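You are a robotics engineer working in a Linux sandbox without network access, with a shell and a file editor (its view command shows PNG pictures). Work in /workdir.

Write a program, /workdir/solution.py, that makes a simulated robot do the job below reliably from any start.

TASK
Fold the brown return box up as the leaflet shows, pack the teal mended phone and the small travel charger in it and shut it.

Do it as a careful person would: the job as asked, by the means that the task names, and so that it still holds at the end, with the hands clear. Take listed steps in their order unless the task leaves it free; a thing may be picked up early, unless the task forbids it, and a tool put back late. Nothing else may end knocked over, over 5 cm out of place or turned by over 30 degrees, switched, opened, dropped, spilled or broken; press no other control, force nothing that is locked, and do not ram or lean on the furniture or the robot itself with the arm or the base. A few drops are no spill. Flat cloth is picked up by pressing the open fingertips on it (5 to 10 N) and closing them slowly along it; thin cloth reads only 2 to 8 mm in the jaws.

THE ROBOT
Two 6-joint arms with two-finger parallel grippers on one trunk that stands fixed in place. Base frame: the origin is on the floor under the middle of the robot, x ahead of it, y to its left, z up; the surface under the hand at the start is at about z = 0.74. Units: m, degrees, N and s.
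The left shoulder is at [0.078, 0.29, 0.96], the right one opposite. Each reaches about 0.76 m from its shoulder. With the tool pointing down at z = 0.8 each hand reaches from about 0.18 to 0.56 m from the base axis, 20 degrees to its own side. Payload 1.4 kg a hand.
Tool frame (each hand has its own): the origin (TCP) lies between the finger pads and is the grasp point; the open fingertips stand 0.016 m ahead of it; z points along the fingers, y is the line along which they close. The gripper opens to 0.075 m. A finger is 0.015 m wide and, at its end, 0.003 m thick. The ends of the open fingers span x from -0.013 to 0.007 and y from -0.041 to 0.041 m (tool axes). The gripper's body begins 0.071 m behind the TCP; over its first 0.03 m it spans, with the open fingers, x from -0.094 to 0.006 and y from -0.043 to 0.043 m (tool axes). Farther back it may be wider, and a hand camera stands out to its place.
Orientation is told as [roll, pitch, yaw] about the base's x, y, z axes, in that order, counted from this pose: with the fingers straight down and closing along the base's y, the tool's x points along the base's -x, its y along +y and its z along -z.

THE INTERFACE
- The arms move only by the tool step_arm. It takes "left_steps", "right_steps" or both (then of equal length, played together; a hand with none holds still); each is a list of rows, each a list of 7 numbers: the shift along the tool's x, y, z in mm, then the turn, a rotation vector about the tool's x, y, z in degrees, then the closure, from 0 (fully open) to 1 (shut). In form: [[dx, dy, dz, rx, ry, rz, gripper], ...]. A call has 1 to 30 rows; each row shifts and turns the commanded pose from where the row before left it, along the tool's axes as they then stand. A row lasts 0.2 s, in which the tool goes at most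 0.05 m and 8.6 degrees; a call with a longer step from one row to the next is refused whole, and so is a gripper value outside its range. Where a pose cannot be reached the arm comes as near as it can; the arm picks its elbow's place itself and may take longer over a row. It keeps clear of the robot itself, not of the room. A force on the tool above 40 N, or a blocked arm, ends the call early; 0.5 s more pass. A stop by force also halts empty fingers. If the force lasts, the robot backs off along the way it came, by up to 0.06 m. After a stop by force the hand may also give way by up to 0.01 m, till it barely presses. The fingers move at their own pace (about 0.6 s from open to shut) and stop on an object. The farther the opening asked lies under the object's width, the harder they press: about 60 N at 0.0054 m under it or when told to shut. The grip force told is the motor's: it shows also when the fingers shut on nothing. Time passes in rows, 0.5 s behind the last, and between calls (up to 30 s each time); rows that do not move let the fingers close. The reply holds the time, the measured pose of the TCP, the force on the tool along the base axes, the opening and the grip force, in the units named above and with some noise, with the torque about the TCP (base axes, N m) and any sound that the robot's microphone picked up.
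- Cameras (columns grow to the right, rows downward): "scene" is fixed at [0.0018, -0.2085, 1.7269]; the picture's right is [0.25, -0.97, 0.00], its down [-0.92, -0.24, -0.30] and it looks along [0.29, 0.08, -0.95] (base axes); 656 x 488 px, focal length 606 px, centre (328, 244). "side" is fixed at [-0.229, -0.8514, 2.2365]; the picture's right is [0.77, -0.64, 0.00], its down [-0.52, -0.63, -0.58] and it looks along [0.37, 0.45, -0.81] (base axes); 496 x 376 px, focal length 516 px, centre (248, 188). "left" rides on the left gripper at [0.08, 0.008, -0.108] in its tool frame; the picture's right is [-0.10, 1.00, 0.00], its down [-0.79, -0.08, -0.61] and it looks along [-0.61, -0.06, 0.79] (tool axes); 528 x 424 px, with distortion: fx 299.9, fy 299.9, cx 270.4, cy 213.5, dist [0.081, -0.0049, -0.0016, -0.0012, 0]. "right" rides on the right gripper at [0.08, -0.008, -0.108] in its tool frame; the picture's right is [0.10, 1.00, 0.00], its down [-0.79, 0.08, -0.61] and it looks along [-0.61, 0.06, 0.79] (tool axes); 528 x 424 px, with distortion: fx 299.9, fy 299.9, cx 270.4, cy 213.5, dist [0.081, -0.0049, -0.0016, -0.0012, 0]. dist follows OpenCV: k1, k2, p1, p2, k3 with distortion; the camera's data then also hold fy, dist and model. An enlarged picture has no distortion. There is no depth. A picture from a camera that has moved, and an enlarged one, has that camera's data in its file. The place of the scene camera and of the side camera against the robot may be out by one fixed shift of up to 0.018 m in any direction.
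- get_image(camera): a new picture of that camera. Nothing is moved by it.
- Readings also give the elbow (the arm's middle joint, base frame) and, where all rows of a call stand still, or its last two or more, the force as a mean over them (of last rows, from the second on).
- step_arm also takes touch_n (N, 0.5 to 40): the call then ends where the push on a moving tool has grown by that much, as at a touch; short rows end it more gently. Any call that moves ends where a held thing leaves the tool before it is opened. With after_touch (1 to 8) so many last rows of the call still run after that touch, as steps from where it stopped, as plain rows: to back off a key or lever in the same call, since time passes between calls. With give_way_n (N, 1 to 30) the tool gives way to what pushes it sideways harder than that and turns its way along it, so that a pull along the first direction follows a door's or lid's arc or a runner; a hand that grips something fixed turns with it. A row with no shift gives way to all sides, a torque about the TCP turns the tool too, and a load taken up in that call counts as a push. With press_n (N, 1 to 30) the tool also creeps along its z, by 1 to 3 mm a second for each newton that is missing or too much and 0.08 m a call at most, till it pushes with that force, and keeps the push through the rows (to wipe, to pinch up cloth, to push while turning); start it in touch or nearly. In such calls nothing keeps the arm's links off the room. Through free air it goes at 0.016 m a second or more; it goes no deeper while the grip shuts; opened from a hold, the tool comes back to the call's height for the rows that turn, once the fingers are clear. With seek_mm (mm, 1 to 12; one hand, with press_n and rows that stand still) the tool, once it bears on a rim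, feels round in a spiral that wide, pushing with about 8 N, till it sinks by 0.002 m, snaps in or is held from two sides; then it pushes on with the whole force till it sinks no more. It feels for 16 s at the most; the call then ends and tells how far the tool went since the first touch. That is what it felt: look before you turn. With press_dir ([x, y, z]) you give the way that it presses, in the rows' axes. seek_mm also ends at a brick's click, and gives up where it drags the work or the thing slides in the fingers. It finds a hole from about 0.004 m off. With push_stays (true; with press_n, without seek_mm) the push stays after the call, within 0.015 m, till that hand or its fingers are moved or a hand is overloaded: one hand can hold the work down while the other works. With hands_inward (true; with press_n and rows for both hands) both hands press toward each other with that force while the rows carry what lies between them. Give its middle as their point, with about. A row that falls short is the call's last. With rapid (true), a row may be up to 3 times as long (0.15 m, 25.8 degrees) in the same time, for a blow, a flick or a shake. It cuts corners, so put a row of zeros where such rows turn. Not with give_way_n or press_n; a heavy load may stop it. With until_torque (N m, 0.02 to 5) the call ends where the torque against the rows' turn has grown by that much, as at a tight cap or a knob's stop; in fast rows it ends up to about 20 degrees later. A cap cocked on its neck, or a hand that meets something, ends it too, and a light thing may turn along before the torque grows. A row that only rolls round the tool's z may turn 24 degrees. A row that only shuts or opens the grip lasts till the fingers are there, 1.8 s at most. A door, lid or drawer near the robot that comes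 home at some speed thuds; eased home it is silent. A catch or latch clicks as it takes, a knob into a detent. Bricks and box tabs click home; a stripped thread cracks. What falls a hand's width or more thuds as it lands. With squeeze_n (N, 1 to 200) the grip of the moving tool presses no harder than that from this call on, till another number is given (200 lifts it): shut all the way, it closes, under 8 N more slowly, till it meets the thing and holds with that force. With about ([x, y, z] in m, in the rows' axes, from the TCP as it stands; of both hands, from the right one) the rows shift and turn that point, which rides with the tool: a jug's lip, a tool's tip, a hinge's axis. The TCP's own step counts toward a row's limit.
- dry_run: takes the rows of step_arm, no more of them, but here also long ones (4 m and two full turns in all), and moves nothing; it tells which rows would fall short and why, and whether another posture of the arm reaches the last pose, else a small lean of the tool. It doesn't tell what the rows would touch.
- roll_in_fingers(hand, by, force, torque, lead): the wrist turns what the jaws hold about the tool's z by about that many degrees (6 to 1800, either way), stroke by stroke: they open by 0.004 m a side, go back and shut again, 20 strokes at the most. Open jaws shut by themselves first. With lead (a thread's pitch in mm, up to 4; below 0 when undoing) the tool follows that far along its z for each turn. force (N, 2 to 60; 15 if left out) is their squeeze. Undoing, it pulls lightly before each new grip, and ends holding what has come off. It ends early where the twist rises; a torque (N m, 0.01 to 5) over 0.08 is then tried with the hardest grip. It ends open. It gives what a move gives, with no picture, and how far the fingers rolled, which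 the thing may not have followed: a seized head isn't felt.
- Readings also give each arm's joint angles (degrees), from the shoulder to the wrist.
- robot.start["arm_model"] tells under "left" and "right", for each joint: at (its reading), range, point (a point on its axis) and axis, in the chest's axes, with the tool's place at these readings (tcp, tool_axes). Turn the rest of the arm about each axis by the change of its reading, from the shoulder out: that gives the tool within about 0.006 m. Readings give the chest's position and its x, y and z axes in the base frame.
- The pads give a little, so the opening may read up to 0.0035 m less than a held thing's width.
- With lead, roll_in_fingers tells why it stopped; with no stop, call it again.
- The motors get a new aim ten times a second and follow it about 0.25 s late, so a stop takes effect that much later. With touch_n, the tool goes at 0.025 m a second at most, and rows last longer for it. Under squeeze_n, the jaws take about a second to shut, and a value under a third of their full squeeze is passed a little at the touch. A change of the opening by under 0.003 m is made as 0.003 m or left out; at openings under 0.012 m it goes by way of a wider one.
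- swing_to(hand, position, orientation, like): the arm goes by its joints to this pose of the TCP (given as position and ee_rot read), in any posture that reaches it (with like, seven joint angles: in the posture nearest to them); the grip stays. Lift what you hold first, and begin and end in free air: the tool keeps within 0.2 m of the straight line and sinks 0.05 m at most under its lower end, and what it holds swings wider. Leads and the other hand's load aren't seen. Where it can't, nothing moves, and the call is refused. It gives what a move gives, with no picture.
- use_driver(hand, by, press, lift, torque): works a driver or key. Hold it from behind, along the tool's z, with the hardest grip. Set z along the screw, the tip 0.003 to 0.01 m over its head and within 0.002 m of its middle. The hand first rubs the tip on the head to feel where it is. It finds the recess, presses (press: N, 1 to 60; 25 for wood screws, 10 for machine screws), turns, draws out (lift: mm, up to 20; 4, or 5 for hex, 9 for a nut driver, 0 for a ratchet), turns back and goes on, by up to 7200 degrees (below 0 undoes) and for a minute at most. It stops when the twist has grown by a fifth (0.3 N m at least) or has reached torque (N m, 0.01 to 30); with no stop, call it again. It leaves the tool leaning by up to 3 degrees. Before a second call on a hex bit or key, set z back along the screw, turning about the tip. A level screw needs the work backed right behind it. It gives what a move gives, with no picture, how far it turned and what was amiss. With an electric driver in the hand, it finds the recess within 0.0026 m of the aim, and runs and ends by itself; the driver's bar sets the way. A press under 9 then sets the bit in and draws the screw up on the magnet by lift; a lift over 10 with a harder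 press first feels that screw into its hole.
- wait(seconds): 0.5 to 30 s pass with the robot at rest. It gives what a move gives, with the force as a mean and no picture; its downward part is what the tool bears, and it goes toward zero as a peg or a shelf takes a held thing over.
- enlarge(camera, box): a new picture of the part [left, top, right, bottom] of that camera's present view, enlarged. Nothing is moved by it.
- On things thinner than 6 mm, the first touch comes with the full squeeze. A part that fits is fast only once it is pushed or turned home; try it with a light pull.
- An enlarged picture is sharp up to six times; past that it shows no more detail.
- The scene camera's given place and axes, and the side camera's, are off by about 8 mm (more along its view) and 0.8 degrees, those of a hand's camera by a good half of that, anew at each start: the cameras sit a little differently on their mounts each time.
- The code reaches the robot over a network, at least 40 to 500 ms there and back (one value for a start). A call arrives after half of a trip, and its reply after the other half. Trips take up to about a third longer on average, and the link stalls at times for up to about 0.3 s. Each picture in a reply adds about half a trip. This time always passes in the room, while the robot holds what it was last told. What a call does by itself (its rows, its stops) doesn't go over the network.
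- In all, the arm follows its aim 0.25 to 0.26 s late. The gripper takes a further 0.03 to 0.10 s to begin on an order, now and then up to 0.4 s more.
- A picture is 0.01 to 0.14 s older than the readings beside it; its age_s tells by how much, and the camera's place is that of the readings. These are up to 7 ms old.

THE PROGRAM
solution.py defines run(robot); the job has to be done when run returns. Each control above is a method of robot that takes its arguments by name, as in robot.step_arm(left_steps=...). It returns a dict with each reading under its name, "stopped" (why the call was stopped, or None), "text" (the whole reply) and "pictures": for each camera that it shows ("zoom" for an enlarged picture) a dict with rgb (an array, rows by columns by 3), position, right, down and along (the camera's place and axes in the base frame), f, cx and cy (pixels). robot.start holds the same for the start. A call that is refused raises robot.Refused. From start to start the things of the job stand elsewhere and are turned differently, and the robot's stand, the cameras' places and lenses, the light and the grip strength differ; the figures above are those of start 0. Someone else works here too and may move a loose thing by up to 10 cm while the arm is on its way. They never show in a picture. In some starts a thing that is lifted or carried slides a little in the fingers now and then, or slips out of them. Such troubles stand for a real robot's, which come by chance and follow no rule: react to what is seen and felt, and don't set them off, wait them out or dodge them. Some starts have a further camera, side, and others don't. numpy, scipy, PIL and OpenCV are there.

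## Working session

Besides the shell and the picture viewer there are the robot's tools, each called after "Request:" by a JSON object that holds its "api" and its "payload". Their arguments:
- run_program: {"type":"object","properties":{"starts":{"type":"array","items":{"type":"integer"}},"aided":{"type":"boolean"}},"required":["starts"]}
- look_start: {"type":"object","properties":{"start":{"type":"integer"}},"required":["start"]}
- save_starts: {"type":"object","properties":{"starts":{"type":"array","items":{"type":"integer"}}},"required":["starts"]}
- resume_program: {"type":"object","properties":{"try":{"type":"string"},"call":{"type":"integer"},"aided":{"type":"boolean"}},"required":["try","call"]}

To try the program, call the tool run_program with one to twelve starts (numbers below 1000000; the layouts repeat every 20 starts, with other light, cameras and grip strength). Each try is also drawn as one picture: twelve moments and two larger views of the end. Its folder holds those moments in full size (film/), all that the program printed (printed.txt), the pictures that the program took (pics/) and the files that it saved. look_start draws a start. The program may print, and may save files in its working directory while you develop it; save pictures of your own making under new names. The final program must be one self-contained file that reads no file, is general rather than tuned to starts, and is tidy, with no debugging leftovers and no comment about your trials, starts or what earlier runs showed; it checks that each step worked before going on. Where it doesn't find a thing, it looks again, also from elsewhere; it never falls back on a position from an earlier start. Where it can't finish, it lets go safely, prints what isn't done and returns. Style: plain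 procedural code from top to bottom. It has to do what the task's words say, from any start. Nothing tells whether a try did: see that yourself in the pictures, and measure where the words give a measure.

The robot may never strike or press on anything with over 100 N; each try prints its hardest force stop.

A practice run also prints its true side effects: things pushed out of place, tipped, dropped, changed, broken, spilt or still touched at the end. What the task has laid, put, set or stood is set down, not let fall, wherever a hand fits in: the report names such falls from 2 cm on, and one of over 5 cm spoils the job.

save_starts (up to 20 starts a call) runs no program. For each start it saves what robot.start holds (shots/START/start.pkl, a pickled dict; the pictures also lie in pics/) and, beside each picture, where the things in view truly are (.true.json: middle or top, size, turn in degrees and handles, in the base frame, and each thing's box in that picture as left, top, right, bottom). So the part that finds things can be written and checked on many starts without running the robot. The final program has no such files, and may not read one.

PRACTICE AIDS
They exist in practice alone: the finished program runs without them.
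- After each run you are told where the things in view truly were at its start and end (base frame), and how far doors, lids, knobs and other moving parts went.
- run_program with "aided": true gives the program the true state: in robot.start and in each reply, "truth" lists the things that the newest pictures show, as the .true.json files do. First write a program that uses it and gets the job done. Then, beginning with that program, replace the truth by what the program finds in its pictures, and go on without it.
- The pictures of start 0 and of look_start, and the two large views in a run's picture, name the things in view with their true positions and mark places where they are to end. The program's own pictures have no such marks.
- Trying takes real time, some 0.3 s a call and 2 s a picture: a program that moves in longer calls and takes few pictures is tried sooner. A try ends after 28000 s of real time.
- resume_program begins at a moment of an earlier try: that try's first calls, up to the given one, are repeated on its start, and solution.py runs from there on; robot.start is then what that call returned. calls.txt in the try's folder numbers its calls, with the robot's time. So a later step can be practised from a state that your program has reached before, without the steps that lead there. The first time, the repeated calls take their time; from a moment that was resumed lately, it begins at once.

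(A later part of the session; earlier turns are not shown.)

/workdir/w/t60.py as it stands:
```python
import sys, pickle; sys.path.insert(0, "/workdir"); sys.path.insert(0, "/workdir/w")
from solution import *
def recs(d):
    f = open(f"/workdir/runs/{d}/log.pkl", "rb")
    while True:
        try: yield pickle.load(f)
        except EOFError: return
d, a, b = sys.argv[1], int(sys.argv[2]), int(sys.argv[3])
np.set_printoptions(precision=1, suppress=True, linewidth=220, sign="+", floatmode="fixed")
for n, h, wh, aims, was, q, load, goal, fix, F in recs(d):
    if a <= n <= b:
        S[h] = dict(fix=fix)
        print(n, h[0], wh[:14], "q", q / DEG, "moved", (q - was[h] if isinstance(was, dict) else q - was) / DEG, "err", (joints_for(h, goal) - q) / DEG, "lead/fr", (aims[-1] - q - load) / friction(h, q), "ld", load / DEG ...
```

```bash
cd /workdir && python3 w/t60.py 172_start63 416 460 | cut -c1-230; cat w/t62.py
```

```text
417 r take_fron:1842 q [ -37.2   -1.5 +106.1  +77.4   +0.6  -38.0] moved [+0.0 +0.0 +0.0 -0.0 -0.0 +0.0] err [-0.0 +0.0 -0.1 +0.0 -0.0 -0.0] lead/fr [-0.3 +0.2 -0.1 -0.5 -0.2 -0.1] ld [+0.0 +0.0 +0.0 +0.0 +0.0 +0.0]
418 r take_fron:1842 q [+47.2 +34.5 +87.3 +49.9 +10.2 +44.8] moved [+84.4 +36.0 -18.8 -27.5  +9.6 +82.8] err [-0.2 -0.1 +0.1 -0.3 +0.2 +0.5] lead/fr [+0.9 +1.0 -0.9 -1.5 +1.5 +1.9] ld [+0.0 +0.0 +0.0 +0.0 +0.0 +0.0]
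419 r take_fron:1842 q [+47.2 +40.7 +94.1 +37.1 +10.5 +45.6] moved [ -0.0  +6.2  +6.8 -12.8  +0.3  +0.8] err [-0.1 +0.1 -0.4 -0.2 -0.1 -0.2] lead/fr [+0.1 +1.1 +0.5 -1.4 +1.0 +0.8] ld [+0.0 +0.0 +0.0 +0.0 +0.0 +0.0]
420 r take_fron:1842 q [+47.3 +41.1 +93.7 +37.1 +10.6 +45.8] moved [+0.1 +0.4 -0.4 -0.0 +0.0 +0.1] err [-0.2 -0.3 -0.1 -0.2 -0.1 -0.4] lead/fr [-0.4 +0.9 -0.8 -1.7 +0.5 +0.2] ld [+0.0 +0.0 +0.0 +0.0 +0.0 +0.0]
421 r take_fron:1842 q [+47.1 +41.2 +93.6 +36.5 +10.5 +45.8] moved [-0.3 +0.0 -0.1 -0.6 -0.0 +0.0] err [+0.1 -0.4 +0.1 +0.4 -0.1 -0.4] lead/fr [-0.8 -1.0 -0.8 -1.0 +0.3 +0.1] ld [+0.0 +0.0 +0.0 +0.0 +0.0 +0.0]
422 r take_fron:1842 q [+47.0 +41.1 +93.6 +36.7 +10.5 +45.7] moved [-0.1 -0.0 +0.0 +0.2 -0.0 -0.0] err [+0.1 -0.3 +0.0 +0.2 -0.0 -0.3] lead/fr [-0.9 -1.3 -0.4 +1.1 +0.2 +0.1] ld [+0.0 +0.0 +0.0 +0.0 +0.0 +0.0]
423 r set_grip:407/t q [+47.0 +40.9 +93.6 +37.0 +10.6 +45.8] moved [+0.0 -0.2 -0.0 +0.3 +0.1 +0.0] err [+0.1 -0.1 +0.1 -0.1 -0.1 -0.4] lead/fr [-0.9 -1.1 -0.4 +0.6 +0.1 +0.1] ld [+0.0 +0.0 +0.0 +0.0 +0.0 +0.0]
425 l pin:1098/raise q [ +37.8   -3.1 +108.0  +74.9   -1.5  +35.3] moved [-0.1 -0.0 +0.0 -0.0 -0.1 +0.0] err [+0.0 +0.0 +0.0 +0.0 +0.0 -0.1] lead/fr [-0.2 -0.0 +0.1 +0.1 +0.5 -0.3] ld [+0.0 +0.0 +0.0 +0.0 +0.0 +0.0]
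426 l pin:1098/raise q [  -3.6  +33.1 +115.1  +30.1  +48.7   -6.9] moved [-41.4 +36.1  +7.1 -44.8 +50.2 -42.3] err [+0.5 -0.2 -0.5 -1.1 +1.3 -0.5] lead/fr [+0.0 +0.9 +0.3 -3.2 +2.5 -1.9] ld [+0.0 +0.0 +0.0 +0.0 +0.0 +0.0]
427 l pin:1098/raise q [  -2.9  +43.4 +115.8  +17.9  +49.9   -7.8] moved [ +0.7 +10.3  +0.7 -12.3  +1.2  -0.9] err [-0.2 -0.7 -0.2 +0.4 +0.1 +0.3] lead/fr [+0.9 +0.4 -0.3 -0.3 +1.2 -0.6] ld [+0.0 +0.0 +0.0 +0.0 +0.0 +0.0]
428 l pin:1098/raise q [  -2.9  +43.3 +115.8  +17.9  +49.9   -7.8] moved [+0.0 -0.1 -0.0 +0.0 -0.0 +0.0] err [-0.2 -0.7 -0.2 +0.3 +0.1 +0.3] lead/fr [+0.4 -1.3 -1.1 +1.4 +0.6 -0.3] ld [+0.0 +0.0 +0.0 +0.0 +0.0 +0.0]
429 l pin:1098/raise q [  -3.1  +43.0 +115.4  +18.5  +49.9   -7.7] moved [-0.2 -0.3 -0.4 +0.6 -0.0 +0.1] err [+0.0 -0.3 +0.2 -0.2 +0.1 +0.2] lead/fr [-0.4 -1.6 -0.7 +0.9 +0.9 -0.3] ld [+0.0 +0.0 +0.0 +0.0 +0.0 +0.0]
430 l pin:1098/raise q [  -3.2  +42.3 +115.3  +18.5  +50.0   -7.7] moved [-0.1 -0.6 -0.1 -0.0 +0.1 -0.0] err [+0.1 +0.3 +0.3 -0.2 -0.0 +0.2] lead/fr [-0.7 -1.4 +1.1 -1.2 +1.0 -0.1] ld [+0.0 +0.0 +0.0 +0.0 +0.0 +0.0]
431 l press_on:343/p q [  -3.1  +44.8 +115.8  +16.6  +49.6   -7.3] moved [+0.2 +2.4 +0.5 -1.8 -0.4 +0.4] err [-0.1 -0.7 -0.3 +0.2 +0.4 -0.1] lead/fr [+0.1 +0.5 +0.1 -0.6 +1.0 +0.9] ld [ -0.1  +4.6  +1.7  -4.0 -17.8  +4.2]
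432 r track:358/rais q [+48.6 +42.9 +87.5 +44.3 +13.3 +46.4] moved [+1.7 +2.2 -6.3 +7.4 +2.8 +0.7] err [ +6.2 +23.1 -48.7 +44.3 +12.6  +6.9] lead/fr [+1.6 +1.2 -1.7 +0.3 +1.0 +1.4] ld [-0.0 -0.6 -0.3 +0.8 +0.6 -0.2]
433 r track:358/rais q [+50.9 +47.9 +75.3 +57.5 +17.9 +48.3] moved [ +2.2  +5.0 -12.2 +13.1  +4.6  +1.9] err [ +4.0 +18.1 -36.6 +31.1  +8.0  +5.0] lead/fr [+1.9 +1.2 -1.4 +0.2 +1.5 +1.5] ld [-0.0 -0.6 -0.3 +0.8 +0.6 -0.2]
434 r track:358/rais q [+52.9 +54.6 +61.4 +70.9 +22.1 +50.6] moved [ +2.0  +6.7 -13.9 +13.4  +4.2  +2.3] err [ +1.9 +11.4 -22.6 +17.8  +3.9  +2.7] lead/fr [+2.3 +1.4 -2.3 +1.3 +1.9 +1.5] ld [-0.0 -0.6 -0.3 +0.8 +0.6 -0.2]
435 r track:358/rais q [+54.9 +64.1 +42.5 +86.0 +26.1 +53.1] moved [ +2.0  +9.5 -18.8 +15.2  +4.0  +2.5] err [-0.1 +1.9 -3.8 +2.6 -0.1 +0.2] lead/fr [+2.6 +1.3 -2.2 +1.5 +1.8 +1.8] ld [-0.0 -0.6 -0.3 +0.8 +0.6 -0.2]
436 r ease_off:373/r q [+47.1 +40.8 +93.5 +37.3 +11.0 +45.7] moved [ -7.8 -23.3 +51.0 -48.8 -15.1  -7.4] err [-0.0 +0.0 +0.1 -0.4 -0.5 -0.3] lead/fr [-1.6 -1.1 +1.2 -1.7 -1.9 -1.7] ld [+0.0 +0.0 +0.0 +0.0 +0.0 +0.0]
437 l ease_off:373/u q [  -2.6  +44.4 +115.7  +17.2  +51.2   -7.1] moved [+0.3 -0.7 -0.1 +0.6 +1.0 -0.3] err [-0.2 +0.0 +0.1 -0.1 -0.9 +0.2] lead/fr [+0.5 -1.0 +0.3 +0.7 +0.0 -0.5] ld [+0.0 +0.0 +0.0 +0.0 +0.0 +0.0]
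438 l unpin:1107/rai q [  -2.8  +41.6 +116.1  +19.4  +50.4   -7.0] moved [-0.3 -2.8 +0.5 +2.2 -0.8 +0.2] err [+0.1 -0.3 -0.3 +0.6 -0.1 +0.0] lead/fr [-1.3 -1.3 +0.7 +2.2 -1.2 +1.2] ld [+0.0 +0.0 +0.0 +0.0 +0.0 +0.0]
439 r raise_bac:1865 q [+47.2 +40.6 +94.3 +36.4 +10.5 +45.3] moved [+0.2 -0.2 +0.7 -0.8 -0.2 -0.2] err [-0.1 +0.2 -0.7 +0.5 -0.1 +0.1] lead/fr [-0.1 -0.9 +0.2 -0.1 -1.2 -1.0] ld [+0.0 +1.2 +0.7 +0.4 -0.1 -0.0]
441 l raise_bac:1870 q [  -2.5  +30.0 +113.9  +32.2  +50.2   -6.9] moved [ +0.3 -11.5  -2.2 +12.4  -0.0  +0.1] err [-0.1 -0.1 +0.2 +1.4 +0.1 -0.1] lead/fr [+0.8 -1.2 -0.8 +3.6 -0.4 +0.7] ld [+0.0 +0.0 +0.0 +0.0 +0.0 +0.0]
442 l raise_bac:1870 q [+28.8 +43.5 +94.5 +72.2 +43.2 +37.0] moved [+31.3 +13.5 -19.4 +40.0  -7.0 +43.9] err [-0.3 -0.1 -0.4 +1.6 +0.1 +1.4] lead/fr [+0.6 +1.0 -1.6 +3.1 -0.9 +3.5] ld [+0.0 +0.0 +0.0 +0.0 +0.0 +0.0]
443 l raise_bac:1870 q [+28.3 +56.0 +94.7 +60.9 +43.1 +38.5] moved [ -0.5 +12.6  +0.2 -11.3  -0.1  +1.5] err [+0.3 -0.4 +0.1 -0.1 +0.2 +0.1] lead/fr [-0.7 +0.8 -0.9 -1.1 -0.2 +1.3] ld [+0.0 +0.0 +0.0 +0.0 +0.0 +0.0]
444 l raise_bac:1870 q [+28.5 +55.9 +94.8 +60.8 +43.1 +38.4] moved [+0.2 -0.1 +0.1 -0.1 +0.0 -0.1] err [+0.0 -0.2 +0.1 +0.0 +0.2 +0.2] lead/fr [+0.4 -0.9 +0.8 -0.4 -0.1 +0.8] ld [+0.0 +0.0 +0.0 +0.0 +0.0 +0.0]
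445 l raise_bac:1870 q [+28.6 +55.9 +94.7 +60.9 +43.1 +38.4] moved [+0.1 +0.1 -0.0 +0.1 +0.0 +0.0] err [-0.1 -0.3 +0.1 -0.1 +0.2 +0.1] lead/fr [+0.9 -1.1 +1.0 -0.4 +0.9 +0.3] ld [+0.0 +0.0 +0.0 +0.0 +0.0 +0.0]
446 l raise_bac:1870 q [+28.7 +55.9 +94.9 +61.0 +43.3 +38.4] moved [+0.0 -0.0 +0.2 +0.0 +0.2 +0.0] err [-0.1 -0.3 -0.1 -0.1 +0.0 +0.1] lead/fr [+1.1 -1.4 +1.0 -0.2 +1.0 +0.2] ld [+0.0 +0.0 +0.0 +0.0 +0.0 +0.0]
447 l raise_bac:1871 q [ +23.8  +52.4 +101.4  +53.7  +45.2  +32.7] moved [-4.9 -3.6 +6.5 -7.2 +2.0 -5.7] err [+0.1 -0.1 -0.2 +0.1 +0.4 +0.2] lead/fr [-1.3 -1.1 +0.8 -0.8 +1.6 -0.9] ld [+0.0 +0.0 +0.0 +0.0 +0.0 +0.0]
448 l raise_bac:1872 q [  -5.3  +19.7 +116.9  +37.4  +51.1  -10.9] moved [-29.1 -32.6 +15.4 -16.3  +5.9 -43.6] err [-5.1 -0.5 +1.5 -8.0 -0.1 -8.5] lead/fr [-18.2  -0.5  +3.1 -15.8  -1.1 -15.3] ld [+0.0 +0.0 +0.0 +0.0 +0.0 +0.0]
449 l raise_bac:1872 q [ -10.5  +19.7 +118.4  +29.8  +50.3  -19.3] moved [-5.2 -0.0 +1.5 -7.6 -0.8 -8.4] err [+0.0 -0.5 -0.1 -0.3 +0.7 -0.1] lead/fr [-1.5 -0.5 +0.9 -1.6 -0.3 -1.3] ld [+0.0 +0.0 +0.0 +0.0 +0.0 +0.0]
450 l raise_bac:1874 q [ +16.2  +34.3 +108.4  +56.5  +49.0  +21.9] moved [+26.7 +14.6 -10.0 +26.8  -1.3 +41.2] err [-0.2 -0.1 -0.2 +0.6 -0.1 +0.3] lead/fr [+0.9 +1.0 -1.4 +1.9 -1.2 +1.7] ld [+0.0 +0.0 +0.0 +0.0 +0.0 +0.0]
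451 l raise_bac:1875 q [+23.8 +34.5 +98.8 +72.0 +46.3 +31.2] moved [ +7.6  +0.1  -9.6 +15.4  -2.7  +9.3] err [-0.4 +0.1 -0.1 +1.4 -0.2 +0.6] lead/fr [+0.2 +1.2 -1.3 +2.9 -1.3 +2.1] ld [+0.0 +0.0 +0.0 +0.0 +0.0 +0.0]
452 r ease_off:373/r q [+47.0 +40.3 +94.7 +36.6 +10.6 +44.9] moved [-0.1 -0.0 -0.1 +0.1 +0.1 +0.1] err [+0.1 -0.0 +0.1 -0.1 -0.0 +0.0] lead/fr [+0.2 -1.1 -0.9 -0.5 -0.5 +0.3] ld [+0.0 +0.0 +0.0 +0.0 +0.0 +0.0]
453 r set_grip:407/r q [+46.9 +40.2 +94.8 +36.5 +10.5 +44.8] moved [-0.1 -0.1 +0.1 -0.1 -0.1 -0.1] err [+0.2 +0.0 +0.0 -0.0 +0.1 +0.1] lead/fr [+0.4 -1.0 -0.9 -0.3 -0.4 +0.5] ld [+0.0 +0.0 +0.0 +0.0 +0.0 +0.0]
454 r withdraw:1090/ q [+46.6 +29.7 +77.6 +62.0 +10.7 +44.6] moved [ -0.3 -10.5 -17.1 +25.5  +0.2  -0.2] err [+0.0 +0.7 -0.2 +1.8 -0.1 -0.1] lead/fr [-1.5 -0.5 -1.4 +4.0 -0.4 -1.3] ld [+0.0 +0.0 +0.0 +0.0 +0.0 +0.0]
455 r withdraw:1091/ q [ -37.4   -1.9 +107.0  +76.5   +1.1  -36.9] moved [-84.0 -31.6 +29.3 +14.5  -9.6 -81.5] err [+0.2 +0.2 -0.7 +0.6 -0.3 -1.1] lead/fr [-0.9 -0.8 +0.2 +2.1 -1.6 -3.0] ld [+0.0 +0.0 +0.0 +0.0 +0.0 +0.0]
457 l withdraw:1090/ q [+23.6 +31.5 +95.2 +79.1 +46.1 +31.9] moved [-0.2 -3.2 -3.4 +5.6 +0.1 -0.1] err [+0.2 +0.1 +0.4 +0.5 -0.0 -0.0] lead/fr [+0.0 -1.0 -0.5 +1.7 -0.3 -0.4] ld [+0.0 +0.0 +0.0 +0.0 +0.0 +0.0]
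458 l withdraw:1091/ q [ +38.2   -3.6 +108.4  +75.4   +0.3  +35.4] moved [+14.6 -35.1 +13.2  -3.7 -45.7  +3.5] err [-0.3 +0.6 -0.5 -0.4 -1.0 -0.0] lead/fr [+0.7 -0.3 +0.5 -1.8 -2.9 +1.1] ld [+0.0 +0.0 +0.0 +0.0 +0.0 +0.0]
import sys, pickle, glob; sys.path.insert(0, "/workdir")
from solution import *
def recs(d):
    f = open(f"/workdir/runs/{d}/log.pkl", "rb")
    while True:
        try: yield pickle.load(f)
        except EOFError: return
d, ck, a, b = sys.argv[1], sys.argv[2], int(sys.argv[3]), int(sys.argv[4])
state, _ = pickle.load(open(f"/workdir/runs/{d}/ck_{ck}.pkl", "rb")); S.update(state)
np.set_printoptions(precision=1, suppress=True, linewidth=220, sign="+", floatmode="fixed")
off = float(sys.argv[5]) if len(sys.argv) > 5 else 0
for n, h, wh, aims, was, q, load, goal, fix, F in recs(d):
    if a <= n <= b:
        T = true_tip(h, q, np.tanh((aims[-1] - q) / (0.2 * DEG)))
        s = -np.sign(T[2, 1]) * off / 1000
        P = lambda T: inbox_(carry(T, (0, s, 0)))
        print(n, h[0], wh[:16].ljust(16), "at", P(T), "goal", P(goal), "F", np.array(F) @ S["box"][:3, :3], "z", T[:3, 2] @ S["box"][:3, :3], "x", T[:3, 0] @ S["box"][:3, :3])
```

```bash
cd /workdir && ls && wc -l src/* && cat mk.sh && ls runs | tail -30
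```

```text
__pycache__
mk.sh
pics
runs
shots
solution.py
src
src_078
src_108
src_122
src_139
src_147
src_154
src_158
src_163
src_164
src_170
src_172
start0
w
   419 src/a_core.py
   394 src/b_see.py
    43 src/c_box.py
   163 src/c_fit.py
   274 src/d_move.py
   232 src/dev.py
    77 src/e_cal.py
   460 src/f_fold.py
    13 src/full.py
   154 src/g_lid.py
   190 src/h_things.py
   132 src/i_run.py
    12 src/x.py
    30 src/x_things.py
  2593 total
#!/bin/bash
# ./mk.sh final | ./mk.sh (dev build, whole job) | ./mk.sh x.py (dev build with another run)
cd /workdir/src
if [ "$1" = final ]; then
  cat a_core.py b_see.py c_box.py c_fit.py d_move.py e_cal.py f_fold.py g_lid.py h_things.py i_run.py | grep -v '  # dev$' > ../solution.py
else
  cat a_core.py b_see.py c_box.py c_fit.py d_move.py e_cal.py f_fold.py g_lid.py h_things.py dev.py i_run.py "$@" > ../solution.py
fi
python3 -m py_compile ../solution.py && python3 ../w/undef.py ../solution.py
165_start59
166_start52
167_start52
168_start52
169_start52
170_start52
171_start42
171_start52
171_start53
171_start54
171_start55
171_start56
171_start57
171_start58
171_start59
171_start60
171_start61
171_start64
172_start62
172_start63
172_start65
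172_start66
172_start67
172_start68
172_start69
172_start70
172_start71
172_start73
172_start75
172_start79
```

```bash
cd /workdir && cat src/f_fold.py
```

```text
# ---------------------------------------------------------------- the steps of the leaflet

def slide_path(start, end, about):
    """Box poses from one to the other, turning about a point of the box; the lid never sweeps across the board's middle."""
    turn = yaw_of(end) - yaw_of(start)
    a, b = carry(start, about), carry(end, about)
    n = int(max(abs(turn) / (4 * DEG), norm(b - a) / 0.008)) + 1
    return [frame(rz(yaw_of(start) + t * turn), a + t * (b - a)) @ frame(p=-np.asarray(about)) for t in np.linspace(0, 1, n + 1)]


def side_station(side):
    """Where the box lies along the board's left edge, with this side on the board and the other jutting over the edge."""
    return station(-90, 0.38, 0.06, 0.07) if side == "right" else station(90, 0.42, 0.1, 0.07)


def drag_by_slot(goal):
    """Slide one fingertip over the card till it drops into a slot, and draw the flat blank along by it."""
    width = 0.05
    sweep = [(-0.051, 0.006), (-0.051, 0.003)] + [(v, 0.001) for v in (-0.051, -0.051)] + [(v, 0) for v in np.linspace(-0.052, -0.064, 9)]
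    lead = frame(rz(np.clip(yaw_of(goal) - yaw_of(S["box"]), -7 * DEG, 7 * DEG)), (0, -0.0556, 0)) @ frame(p=(0, 0.0556, 0))
    way = slide_path(S["box"] @ frame(p=(0, -0.006, 0)), goal @ lead, (0, 0.04, 0))

    def plan(slot, camera, roll):
        R = tool((0, np.sin(roll), -np.cos(roll)), (camera, 0, 0))
        hold = frame(R, np.sign(roll) * np.array([0, np.cos(roll), np.sin(roll)]) * (width / 2 + 0.0012))
        return [S["box"] @ frame(p=(slot, v, z)) @ hold for v, z in sweep] + [B @ frame(p=(slot, -0.0556, -0.002)) @ hold for B in way]

    poses = best_of("left", (plan(slot, camera, roll * DEG) for roll in (8, -8, 15, -15, 22, -22) for slot in (0.045, -0.045) for camera in (1, -1)))
    come_to("left", poses[0], closure(width), within=0.001)
    pushes = [(in_section(force), None) for force in [(0, 0), (0, -1), (0, -2)] + [(-1.5, -2.5)] * 9]
    track("left", poses[1:len(sweep)], pushes, most=3)
    peek("slot", "left")  # dev
    S["box"] = goal
    drag = poses[len(sweep):]
    pushes = [(2 * unit((B - A)[:3, 3]) - UP * 3, None) for A, B in zip(poses[len(sweep) - 1:], drag)]
    track("left", drag, pushes, piece=len(drag), most=3, behind=0.005)
    unpin("left")
    withdraw("left")


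def wall_holds():
    """Ways to hold the walls that stand by their faces, in the box's axes."""
    for side, s in SIDES.items():
        name = side + " side"
        if S["angles"][name] > 45:
            rearward = 10 if S["angles"]["back"] > 20 else 18
            for lean in {max(S["angles"][name], 72), max(S["angles"][name], 84), 92}:
                down = -(flat_crease(name) @ frame(ry(-lean * DEG)))[:3, 0]
                for camera, aside, along in ((1, 0, -0.005), (-1, 0, -0.005), (-1, 18, -0.005), (1, rearward, -0.005), (1, rearward, 0.018)):
                    yield frame(rx(-camera * aside * DEG) @ tool(down, (0, camera, 0)), carry(placed(name, np.eye(4)), (s * 0.1035, along, 0)))
    if S["angles"]["inner"] > 75:
        for way in (0, 180):
            for aside in (0, 15, 30):
                yield frame(leaning(way, aside, way), (0, -0.0581, 0.02))


def slide_box(goal, width=0.032):
    """Take the box by a standing wall and slide it toward the goal, as far as one hold allows."""
    way = slide_path(S["box"], goal, (0, 0, 0))
    options = []
    for hand in HANDS:
        for hold in wall_holds():
            poses = [drawn_back(way[0] @ hold, 0.035)] + [B @ hold for B in way]
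            slacks = np.minimum.accumulate([slack(hand, T) for T in poses])
            count = (slacks > 5).sum()
            if count > 2:
                options.append((count, min(slacks[count - 1], 25) - 12 * (hold[1, 3] > 0), hand, poses[:count]))
    for _, _, hand, poses in sorted(options, key=lambda o: o[:2], reverse=True):
        if is_clear(hand, poses):
            break
    else:
        raise GiveUp("no hand can take hold of the box")
    come_to(hand, poses[0], closure(width), 0.15)
    go(hand, poses[1], pace=0.012, within=0.0015)
    set_grip(hand, 1.0, rows=5, squeeze_n=25)
    S["box"] = way[len(poses) - 2]
    lifted = [shifted(T, UP * 0.007) for T in poses[1:]]
    for i in range(0, len(lifted), 6):
        follow(hand, lifted[i:i + 6])
        if norm((tip(hand) - S[hand]["goal"])[:3, 3]) > 0.016 or S[hand]["width"] < 0.0008:
            raise GiveUp("the box does not come along")
    follow(hand, line(lifted[-1], poses[-1], 0.003), rest=2)
    settle(hand, within=0.004)
    set_grip(hand, closure(width - 0.005), rows=3, squeeze_n=200)
    go(hand, drawn_back(tip(hand), 0.04), pace=0.012)
    withdraw(hand)


def is_at(goal, within, turn):
    off = inv(goal) @ S["box"]
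    return norm(off[:2, 3]) < within and abs(yaw_of(off)) < turn * DEG


def bring_box(goal, within=0.008, turn=4):
    until("move the box", lambda: is_at(goal, within, turn), lambda: slide_box(goal))


def station(yaw, x, beyond, inside):
    """A pose of the box on the board: its turn, the x that suits the arms best, the least that its middle must lie
    beyond the board's near edge, and how far it lies inside the left edge."""
    return shifted(S["edge"] @ frame(rz(yaw * DEG), (max(x, S["near"] + beyond) - 0.4, -inside, 0)), UP * CARD / 2)


def tip_up(point, R):
    """Press what juts over the board's edge down to the table, so that the blank's other end rises."""
    T = touching(R, point, -UP)
    come_to("left", shifted(T, UP * 0.005), 1.0)
    follow("left", [shifted(T, -UP * z) for z in (-0.002, 0, 0.002, 0.004, 0.006, 0.007)], downward((0, 0, 1, 2, 3, 4)), rest=2)


def under_side(name, R, floor):
    """The way on which shut fingertips come under a side's edge and down on the floor there (m from the board's top)."""
    steps = ((0.055, 0.004), (0.044, 0.001), (0.031, 0.001)) if floor else ((0.061, 0.004), (0.046, 0.0035), (0.031, 0.003))
    return [touching(R, carry(crease(name), (r, 0, floor + z - CARD / 2)), -UP) for r, z in steps + ((0.031, -0.001),)]


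def slip_under(hand, way):
    come_to(hand, way[0], 1.0)
    go(hand, way[1], way[2], pace=0.005)
    follow(hand, [way[3]] * 2, downward((2, 4)), rest=1)


def prying(H, anchor, lean, width):
    """The right hand's pose, leaning away from the crease H, with its lower fingertip on the board at the anchor (all in mm)."""
    out = heading(H[:3, 0])
    R = rot(np.cross(UP, H[:3, 0]) * lean * DEG) @ leaning(out - 90, np.interp(lean, (26, 50), (25, 12)), out - 90)
    across = H[:3, :3] @ (-np.cos(lean * DEG), 0, np.sin(lean * DEG))
    return shifted(touching(R, carry(H, (anchor / 1000, 0, -CARD / 2)), -UP), across * width / 2000)


def pry(H, anchor, leans, widths, force):
    """Stand one fingertip on the board beside a crease, push the panel over by opening the hand, and shut it again."""
    poses = [prying(H, anchor, lean, width) for lean, width in zip(leans, widths)]
    pushes = [(-UP * force - H[:3, 0] * min(3, width / 5), prying(H, anchor, lean, 0)[:3, 3]) for lean, width in zip(leans, widths)]
    grips = [closure(width / 1000) for width in widths]
    follow("right", poses[:1] * 3, downward((0.4 * force, 0.7 * force, force)), rest=1)
    follow("right", poses[1:], pushes[1:], grips[1:], rest=2)
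    follow("right", poses[-2::-1], [(-UP * 5, point) for _, point in pushes[-2::-1]], grips[-2::-1], rest=1)
    ease_off("right", [shifted(poses[0], UP * z) for z in (0, 0.001, 0.002)])


def raise_inner_side(side):
    """Tip the blank over the board's edge, so that the right hand gets under the side that lies on the board.
    A first stroke breaks the crease; the second goes far past upright, since the card springs back."""
    name, far = side + " side", other(side) + " side"
    H = crease(name)
    out, flat = heading(H[:3, 0]), S["angles"][name] < 20
    if flat:
        tip_up(carry(crease(far), (-0.009 if S["angles"][far] > 20 else 0.031, 0, CARD / 2)), leaning(out + 180, 5, out - 90))
        peek("tipped", "left")  # dev
    slip_under("right", under_side(name, prying(H, 31, 50, 0)[:3, :3], 0))
    peek("under", "right")  # dev
    if flat:
        unpin("left")
    pin("left", carry(H, (-0.075, 0, CARD / 2)), leans_of("left", out + 180, (40, 30)), 22, H[:3, 0] * 4)
    pinned = tip("left")
    expect({name: 74}, (name,))
    pry(shifted(H, -H[:3, 0] * 0.001), 31, [50] * 9, np.linspace(0, 34, 9), 6)
    H = shifted(H, H[:3, 0] * ((tip("left") - pinned)[:3, 3] @ H[:3, 0] - 0.001))
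    go("right", shifted(prying(H, 19, 50, 0), UP * 0.002), pace=0.004, within=0.0015)
    widths = np.linspace(0, 45, 14)
    pry(H, 19, np.interp(widths, (26, 45), (50, 26)), widths, 10)
    go("right", drawn_back(tip("right"), 0.05), pace=0.012)
    unpin("left")
    for hand in HANDS:
        withdraw(hand)


def raise_outer_side(side):
    """The side that juts over the board's edge has room beneath it for the left hand's fingertips."""
    name = side + " side"
    H = crease(name)
    out, floor = heading(H[:3, 0]), -0.006 * (S["angles"][name] < 20)
    leans = (leaning(out + off, 54, out + off + 90) for off in (0, 10, 20, 30))
    way = best_of("left", (under_side(name, R, floor) + panel_way(H, R, 0.0395, 143, 58)[0] for R in leans), 12)
    pin("right", carry(H, (-0.08, -0.025 * np.sign(H[0, 1]), CARD / 2)), leans_of("right", out + 180, (42, 48)), 22, H[:3, 0] * 4)
    slip_under("left", way)
    peek("under", "left", "right")  # dev
    expect({}, (name,))
    fold_panel("left", name, shifted(H, -H[:3, 0] * 0.001), way[0][:3, :3], 0.0395, 143)
    unpin("right")
    for hand in HANDS:
        withdraw(hand)


def fold_ear(side, end):
    """Sweep an ear round into the box with one finger, and pinch it against its side with the other, since it springs back."""
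    name, wall = f"{side} {end} ear", side + " side"
    peak = 168 if end == "back" else 155
    angles = np.r_[np.arange(min(S["angles"][name], 50) - 16, peak - 2, 6), peak, peak, peak]
    widths = np.interp(angles, (0, 70, 105, 150, 168), (0.014, 0.05, 0.05, 0.028, 0.0105))
    out, rear = crease(wall)[:3, 0], heading(S["box"][:3, 1])
    hinges = [crease(name, angles={wall: np.interp(a, (0, 40), (S["angles"][wall], 80))}) for a in angles]
    normals = [(H @ frame(ry(-a * DEG)))[:3, 2] for H, a in zip(hinges, angles)]

    def plan(lean, turn):
        poses = []
        for H, angle, width in zip(hinges, angles, widths):
            R = rot(np.cross(UP, out) * np.interp(angle, (30, 100), (lean, min(lean, 8))) * DEG)
            R = R @ leaning(rear, 32 if end == "back" else 20, rear + turn)
            radius = np.interp(angle, (40, 100), (0.037, 0.033))
            (T,), _ = arc(H, R, [angle], radius, -np.sign(H[2, 1]) * 0.002, np.interp(angle, (120, 168), (0.012, 0)))
            poses.append(shifted(T, R[:, 1] * np.sign(R[:, 1] @ out) * (width / 2 + 0.0012)))
        return [above(T, 0.009) for T in [shifted(poses[0], normals[0] * (-0.014, -0.014, 0))] + poses]

    start, *poses = best_of("left", (plan(lean, turn) for lean in (18, 10, 2, -6) for turn in (0, 15)))
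    come_to("left", start, closure(widths[0]), 0.075, 0.003)
    peek(name + " start", "left", "right")  # dev
    pushes = [(n * np.interp(a, (-5, 15, 130, 165), (0, 2, 2, 0)), None) for a, n in zip(angles, normals)]
    expect({name: 0.54 * peak}, (name,), (wall,))
    track("left", poses, pushes, most=3, grips=[closure(w) for w in widths], behind=0.01)
    peek(name + " peak", "left")  # dev
    back = np.nonzero(angles > 0.54 * peak - 12)[0][-4::-1]
    follow("left", [poses[i] for i in back], grip=[closure(w) for w in widths[back]])
    go("left", above(tip("left"), 0.06), pace=0.01)


def open_ears():
    return [(side, end) for end, least in (("back", 82), ("front", 71)) for side in SIDES if S["angles"][f"{side} {end} ear"] < least]


def fold_ears():
    ears = open_ears()
    for end, v in (("back", -82), ("front", -125)):
        sides = [side for side in SIDES if (side, end) in ears]
        if sides:
            pin("right", spot(0, v, 1.4), leans_of("right", heading(-S["box"][:3, 1]), (48, 55)), 20)
            for side in sides:
                fold_ear(side, end)
            withdraw("left")
            unpin("right")
    withdraw("right")


def side_hold(name, angle, lean=35, along=0.027):
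    """The left hand's pose when it holds a side at this angle, leaning toward the lid."""
    P = crease(name) @ frame(ry(-angle * DEG))
    back = S["box"][:3, 1]
    fingers = -P[:3, 0] * np.cos(lean * DEG) - back * np.sin(lean * DEG)
    return frame(tool(fingers, back), P[:3, 3] + P[:3, 0] * 0.019 + back * along)


def hold_upright(name, leans):
    """Take a side between the left hand's fingers and hold it upright."""
    def plan(first, lean):
        holds = [side_hold(name, angle, lean) for angle in np.linspace(max(S["angles"][name], first), 91, 5)]
        return [shifted(drawn_back(holds[0], 0.014), crease(name)[:3, :3] @ (0.008, 0, 0.03))] + holds

    poses = best_of("left", (plan(first, lean) for first in (74, 78, 82) for lean in leans))
    come_to("left", poses[0], closure(0.03), within=0.002)
    go("left", poses[1], pace=0.012, within=0.0015)
    set_grip("left", 1.0, rows=5, squeeze_n=40)
    follow("left", poses[2:], rest=2)
    settle("left")
    S["held"] = poses[-1]


def let_go():
    """Take the load off the left hand, open it and draw it back."""
    ease_off("left", [tip("left")] * 3)
    set_grip("left", closure(0.026))
    go("left", drawn_back(tip("left"), 0.045), pace=0.012)


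def on_inner_wall(front, top, inner, radius):
    """A point (v, z in mm) of the inner wall at these crease angles, and the normal of the wall's inner face."""
    angles = np.cumsum([front, top, inner]) * DEG
    point = np.array([-61.6, 0]) + np.array([39.1, 7, radius]) @ np.c_[-np.cos(angles), np.sin(angles)]
    return point, np.array([np.sin(angles[2]), np.cos(angles[2])])


def at_front(point, lean, offset=0.0, along=-30):
    """The right hand's pose, leaning outward, with the spot between its fingertips offset (mm) from this point."""
    out = heading(-S["box"][:3, 1])
    R = rot(np.cross(UP, toward(out)) * lean * DEG) @ leaning(out - 90, S["aside"], out - 90)
    across = S["box"][:3, :3] @ (0, np.cos(lean * DEG), np.sin(lean * DEG))
    return frame(R, spot(along, *point) + across * offset / 1000)


def in_section(vector):
    return S["box"][:3, :3] @ (0, *vector)


def lift_by_side():
    """With the left hand on a side, tilt the box so that its front comes off the board."""
    pivot = frame(S["box"][:3, :3], spot(0, 150))
    go("left", pivot @ frame(rx(-5 * DEG)) @ inv(pivot) @ S["held"], pace=0.005, within=0.002)


def bear_down():
    way = line(tip("left"), S["held"], 0.005)
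    follow("left", way + way[-1:] * 4, downward([0] * len(way) + [3, 6, 9, 12]), rest=1)


def astride(keys, counts):
    """The right hand's way with its inner fingertip on the inner wall and the other outside the front wall.
    Each key holds the three crease angles, the tip's radius (mm), and the hand's lean and opening (mm)."""
    rows = np.vstack([keys[:1]] + [np.linspace(a, b, n + 1)[1:] for a, b, n in zip(keys, keys[1:], counts)])
    poses, pushes = [], []
    for *state, radius, lean, width in rows:
        point, normal = on_inner_wall(*state, radius)
        poses.append(at_front(point - normal * 2.2, lean, -width / 2 - 1))
        pushes.append((in_section(normal) * 2.4, at_front(point - normal * 2.2, lean)[:3, 3]))
    return poses, pushes, [closure(row[5] / 1000) for row in rows]


def raise_front():
    """Get the right hand's fingertips under the front wall, and push it up against the held side's edge."""
    S["aside"] = 15
    while S["aside"] < 30 and joint_slack("right", at_front((-53, 20), 0)) < 18:
        S["aside"] += 7.5
    lift_by_side()
    low = 2 + 5 * np.sin(S["aside"] * DEG)
    come_to("right", at_front((-170, low + 2), 52), 1.0)
    go("right", at_front((-130, low), 52), pace=0.006)
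    peek("under", "right")  # dev
    bear_down()
    poses, pushes, grips = astride([(8, 0, 0, 22, 52, 0), (48, 5, 5, 20, 50, 0), (80, 6, 5, 19, 42, 44), (90, 6, 5, 19, 38, 44)], (9, 8, 3))
    track("right", poses, pushes, grips=grips, most=4)


def bend_top():
    """Bend the wall's top in over the ears; returns the force that this takes."""
    S["box"] = shifted(S["box"], S["box"][:3, 1] * ((tip("left") - S["held"])[:3, 3] @ S["box"][:3, 1]))
    poses, pushes, _ = astride([(91, 6, 5, 19, 38, 44), (91, 16, 12, 19, 33, 44), (91, 58, 12, 19, 14, 44), (90, 72, 13, 19, 11, 44)], (3, 9, 3))
    return 2.4 + turn_by_force("right", poses, pushes, 1.1, 11.6)


def cap_ears(force):
    """Press the wall's top down over the ears, so that the left hand can let go of its side."""
    poses, pushes, _ = astride([(90, 72, 13, 19, 11, 44), (90, 84, 14, 20, 10, 44)], (3,))
    turn_by_force("right", poses, pushes, force - 2.4, 15.6)
    ease_off("left", [tip("left")] * 2)
    go("left", shifted(tip("left"), -S["box"][:3, 0] * 0.012), pace=0.01)
    go("left", drawn_back(tip("left"), 0.06))
    peek("capped", "right")  # dev


def fold_inner_wall(force):
    """Push the inner wall down into the box, and squeeze it against the outer one."""
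    poses, pushes, grips = astride([(90, 86, 14, 20, 10, 44), (90, 94, 14, 21, 6, 31)], (3,))
    follow("right", poses[1:], [(unit(way) * force, point) for way, point in pushes[1:]], grips[1:])
    low = at_front((-49, 3 + 6 * np.sin(S["aside"] * DEG)), 0)
    for last in (3, 6, 10, 15):
        way = line(tip("right"), low, 0.003)
        follow("right", way, downward(np.linspace(force, last, len(way) + 1)[1:]), rest=1)
        if tip("right")[2, 3] < low[2, 3] + 0.002:
            break
    peek("sloped", "right")  # dev
    ease_off("right", [frame(low[:3, :3], (*tip("right")[:2, 3], low[2, 3]))] * 2)
    for squeeze in (25, 35, 45, 60):
        set_grip("right", 1.0, rows=8, squeeze_n=squeeze)
        if S["right"]["width"] < 0.0105:
            break
        set_grip("right", closure(S["right"]["width"] + 0.004), squeeze_n=squeeze)
    else:
        raise GiveUp("the inner wall does not go down")
    set_grip("right", closure(0.013), rows=4, squeeze_n=15)
    set_grip("right", 1.0, rows=6, squeeze_n=15)
    peek("squeezed", "right")  # dev


LOCKED = {"front": 90, "top": 89, "inner": 91, "left side": 89, "right side": 89, "left front ear": 90, "right front ear": 90}


def press_on_ridge(T, held):
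    """Bear down on the wall's top, by turns with the hand that holds the wall, till the tabs click or the fingers slide off."""
    way = line(tip("left"), T, 0.003)
    follow("left", way + [T] * 3, downward([0] * (len(way) - 1) + [2, 4, 6, 8]), rest=1)
    stages, loads = [{hand: S[hand]["aim"] for hand in HANDS}], {hand: S[hand]["load"] for hand in HANDS}
    peek("press on", "left", "right")  # dev
    for hand, force in (("left", 14), ("left", 19), ("left", 24), ("right", 7), ("left", 28), ("right", 13), ("left", 31), ("right", 18)):
        if tip("left")[2, 3] < T[2, 3] - 0.013 or S["clicks"] >= 2:
            break
        follow(hand, [T if hand == "left" else held] * 2, downward([force] * 2), rest=1)
        stages.append({hand: S[hand]["aim"] for hand in HANDS})
    peek("snag0", "left", "right")  # dev
    print("p", len(stages) - 1, end=" ")  # dev
    slid_off = tip("left")[2, 3] < T[2, 3] - 0.013
    send({hand: [stage[hand] for stage in stages[::-1]] for hand in HANDS})
    for hand in HANDS:
        S[hand]["load"] = loads[hand]
    ease_off("left", [tip("left")] * 2)
    return slid_off


def press_tabs_home():
    """While the right hand keeps the double wall shut, the left presses on its top till the tabs click into the slots.
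    Its fingers are a little apart, so that the wall's inner edge finds its place between them."""
    off = 0.0
    for _ in range(5):
        if S["clicks"]:
            return
        held = tip("right")
        along = unit(np.cross(held[:3, 1], UP))
        along *= np.sign(along @ S["box"][:3, 0])
        inward = np.cross(UP, along)
        ridge = held[:3, 3] + along * ((S["box"][:3, 3] - held[:3, 3]) @ along + 0.056) + inward * off
        T = frame(leaning(heading(along) + 89, 48, heading(along) + 170), (*ridge[:2], BOARD_Z + 0.0405))
        go("left", above(shifted(tip("left"), inward * 0.02), 0.085))
        travel("left", above(shifted(T, inward * 0.07), 0.085), grip=closure(0.006))
        go("left", shifted(T, UP * 0.012), pace=0.015, within=0.0015)
        try:
            off += -0.003 if press_on_ridge(T, held) else 0.0025
        except GiveUp:
            off -= 0.001
        go("left", shifted(tip("left"), UP * 0.012 + inward * 0.003), shifted(tip("left"), inward * 0.075 + UP * 0.04), pace=0.01)
        peek("snag1", "left", "right")  # dev


def push_side(name, along=0.044):
    """Push a side upright from outside with the left hand's shut fingers."""
    H = crease(name)
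    back = heading(S["box"][:3, 1])
    sense = np.sign(H[:3, 1] @ S["box"][:3, 1])
    angles = np.r_[np.arange(50, 93, 6), 92, 92]
    poses = best_of("left", (arc(H, leaning(back, lean, camera), angles, 0.029, sense * along, 0.012)[0]
                             for lean in (44, 36) for camera in (back, back + 20, back + 45)))
    aside = S["box"][:3, 1] * 0.03
    go("left", above(shifted(tip("left"), aside), 0.075))
    travel("left", above(shifted(poses[0], aside), 0.075), grip=1.0)
    go("left", above(poses[0], 0.05), poses[0], pace=0.02, within=0.003)
    track("left", poses, [(-H[:3, 0] * np.interp(a, (65, 80, 92), (0, 1.5, 1.5)), None) for a in angles], most=2)


def fold_front():
    S["clicks"] = 0
    expect({}, ("front", "top", "inner"), *((f"{side} {part}",) for side in SIDES for part in ("side", "front ear")))
    hold_upright("right side", (35, 30))
    raise_front()
    force = bend_top()
    peek("raised", "right")  # dev
    let_go()
    push_side("left side")
    peek("pushed", "right")  # dev
    cap_ears(force)
    fold_inner_wall(force)
    ckpt("squeezed")  # dev
    lock_front()


def lock_front():
    try:
        press_tabs_home()
    finally:
        S["angles"].update(LOCKED)
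        if S["clicks"]:
            S["caught"], S["touched"] = set(LOCKED), []
    withdraw("left")
    release_front()


def press_front_again():
    """Take the double wall between the right hand's fingers once more, and press its tabs home."""
    expect({}, ("front",))
    come_to("right", at_front((-56.5, 8), 0), closure(0.03))
    set_grip("right", 1.0, rows=6, squeeze_n=20)
    lock_front()
```

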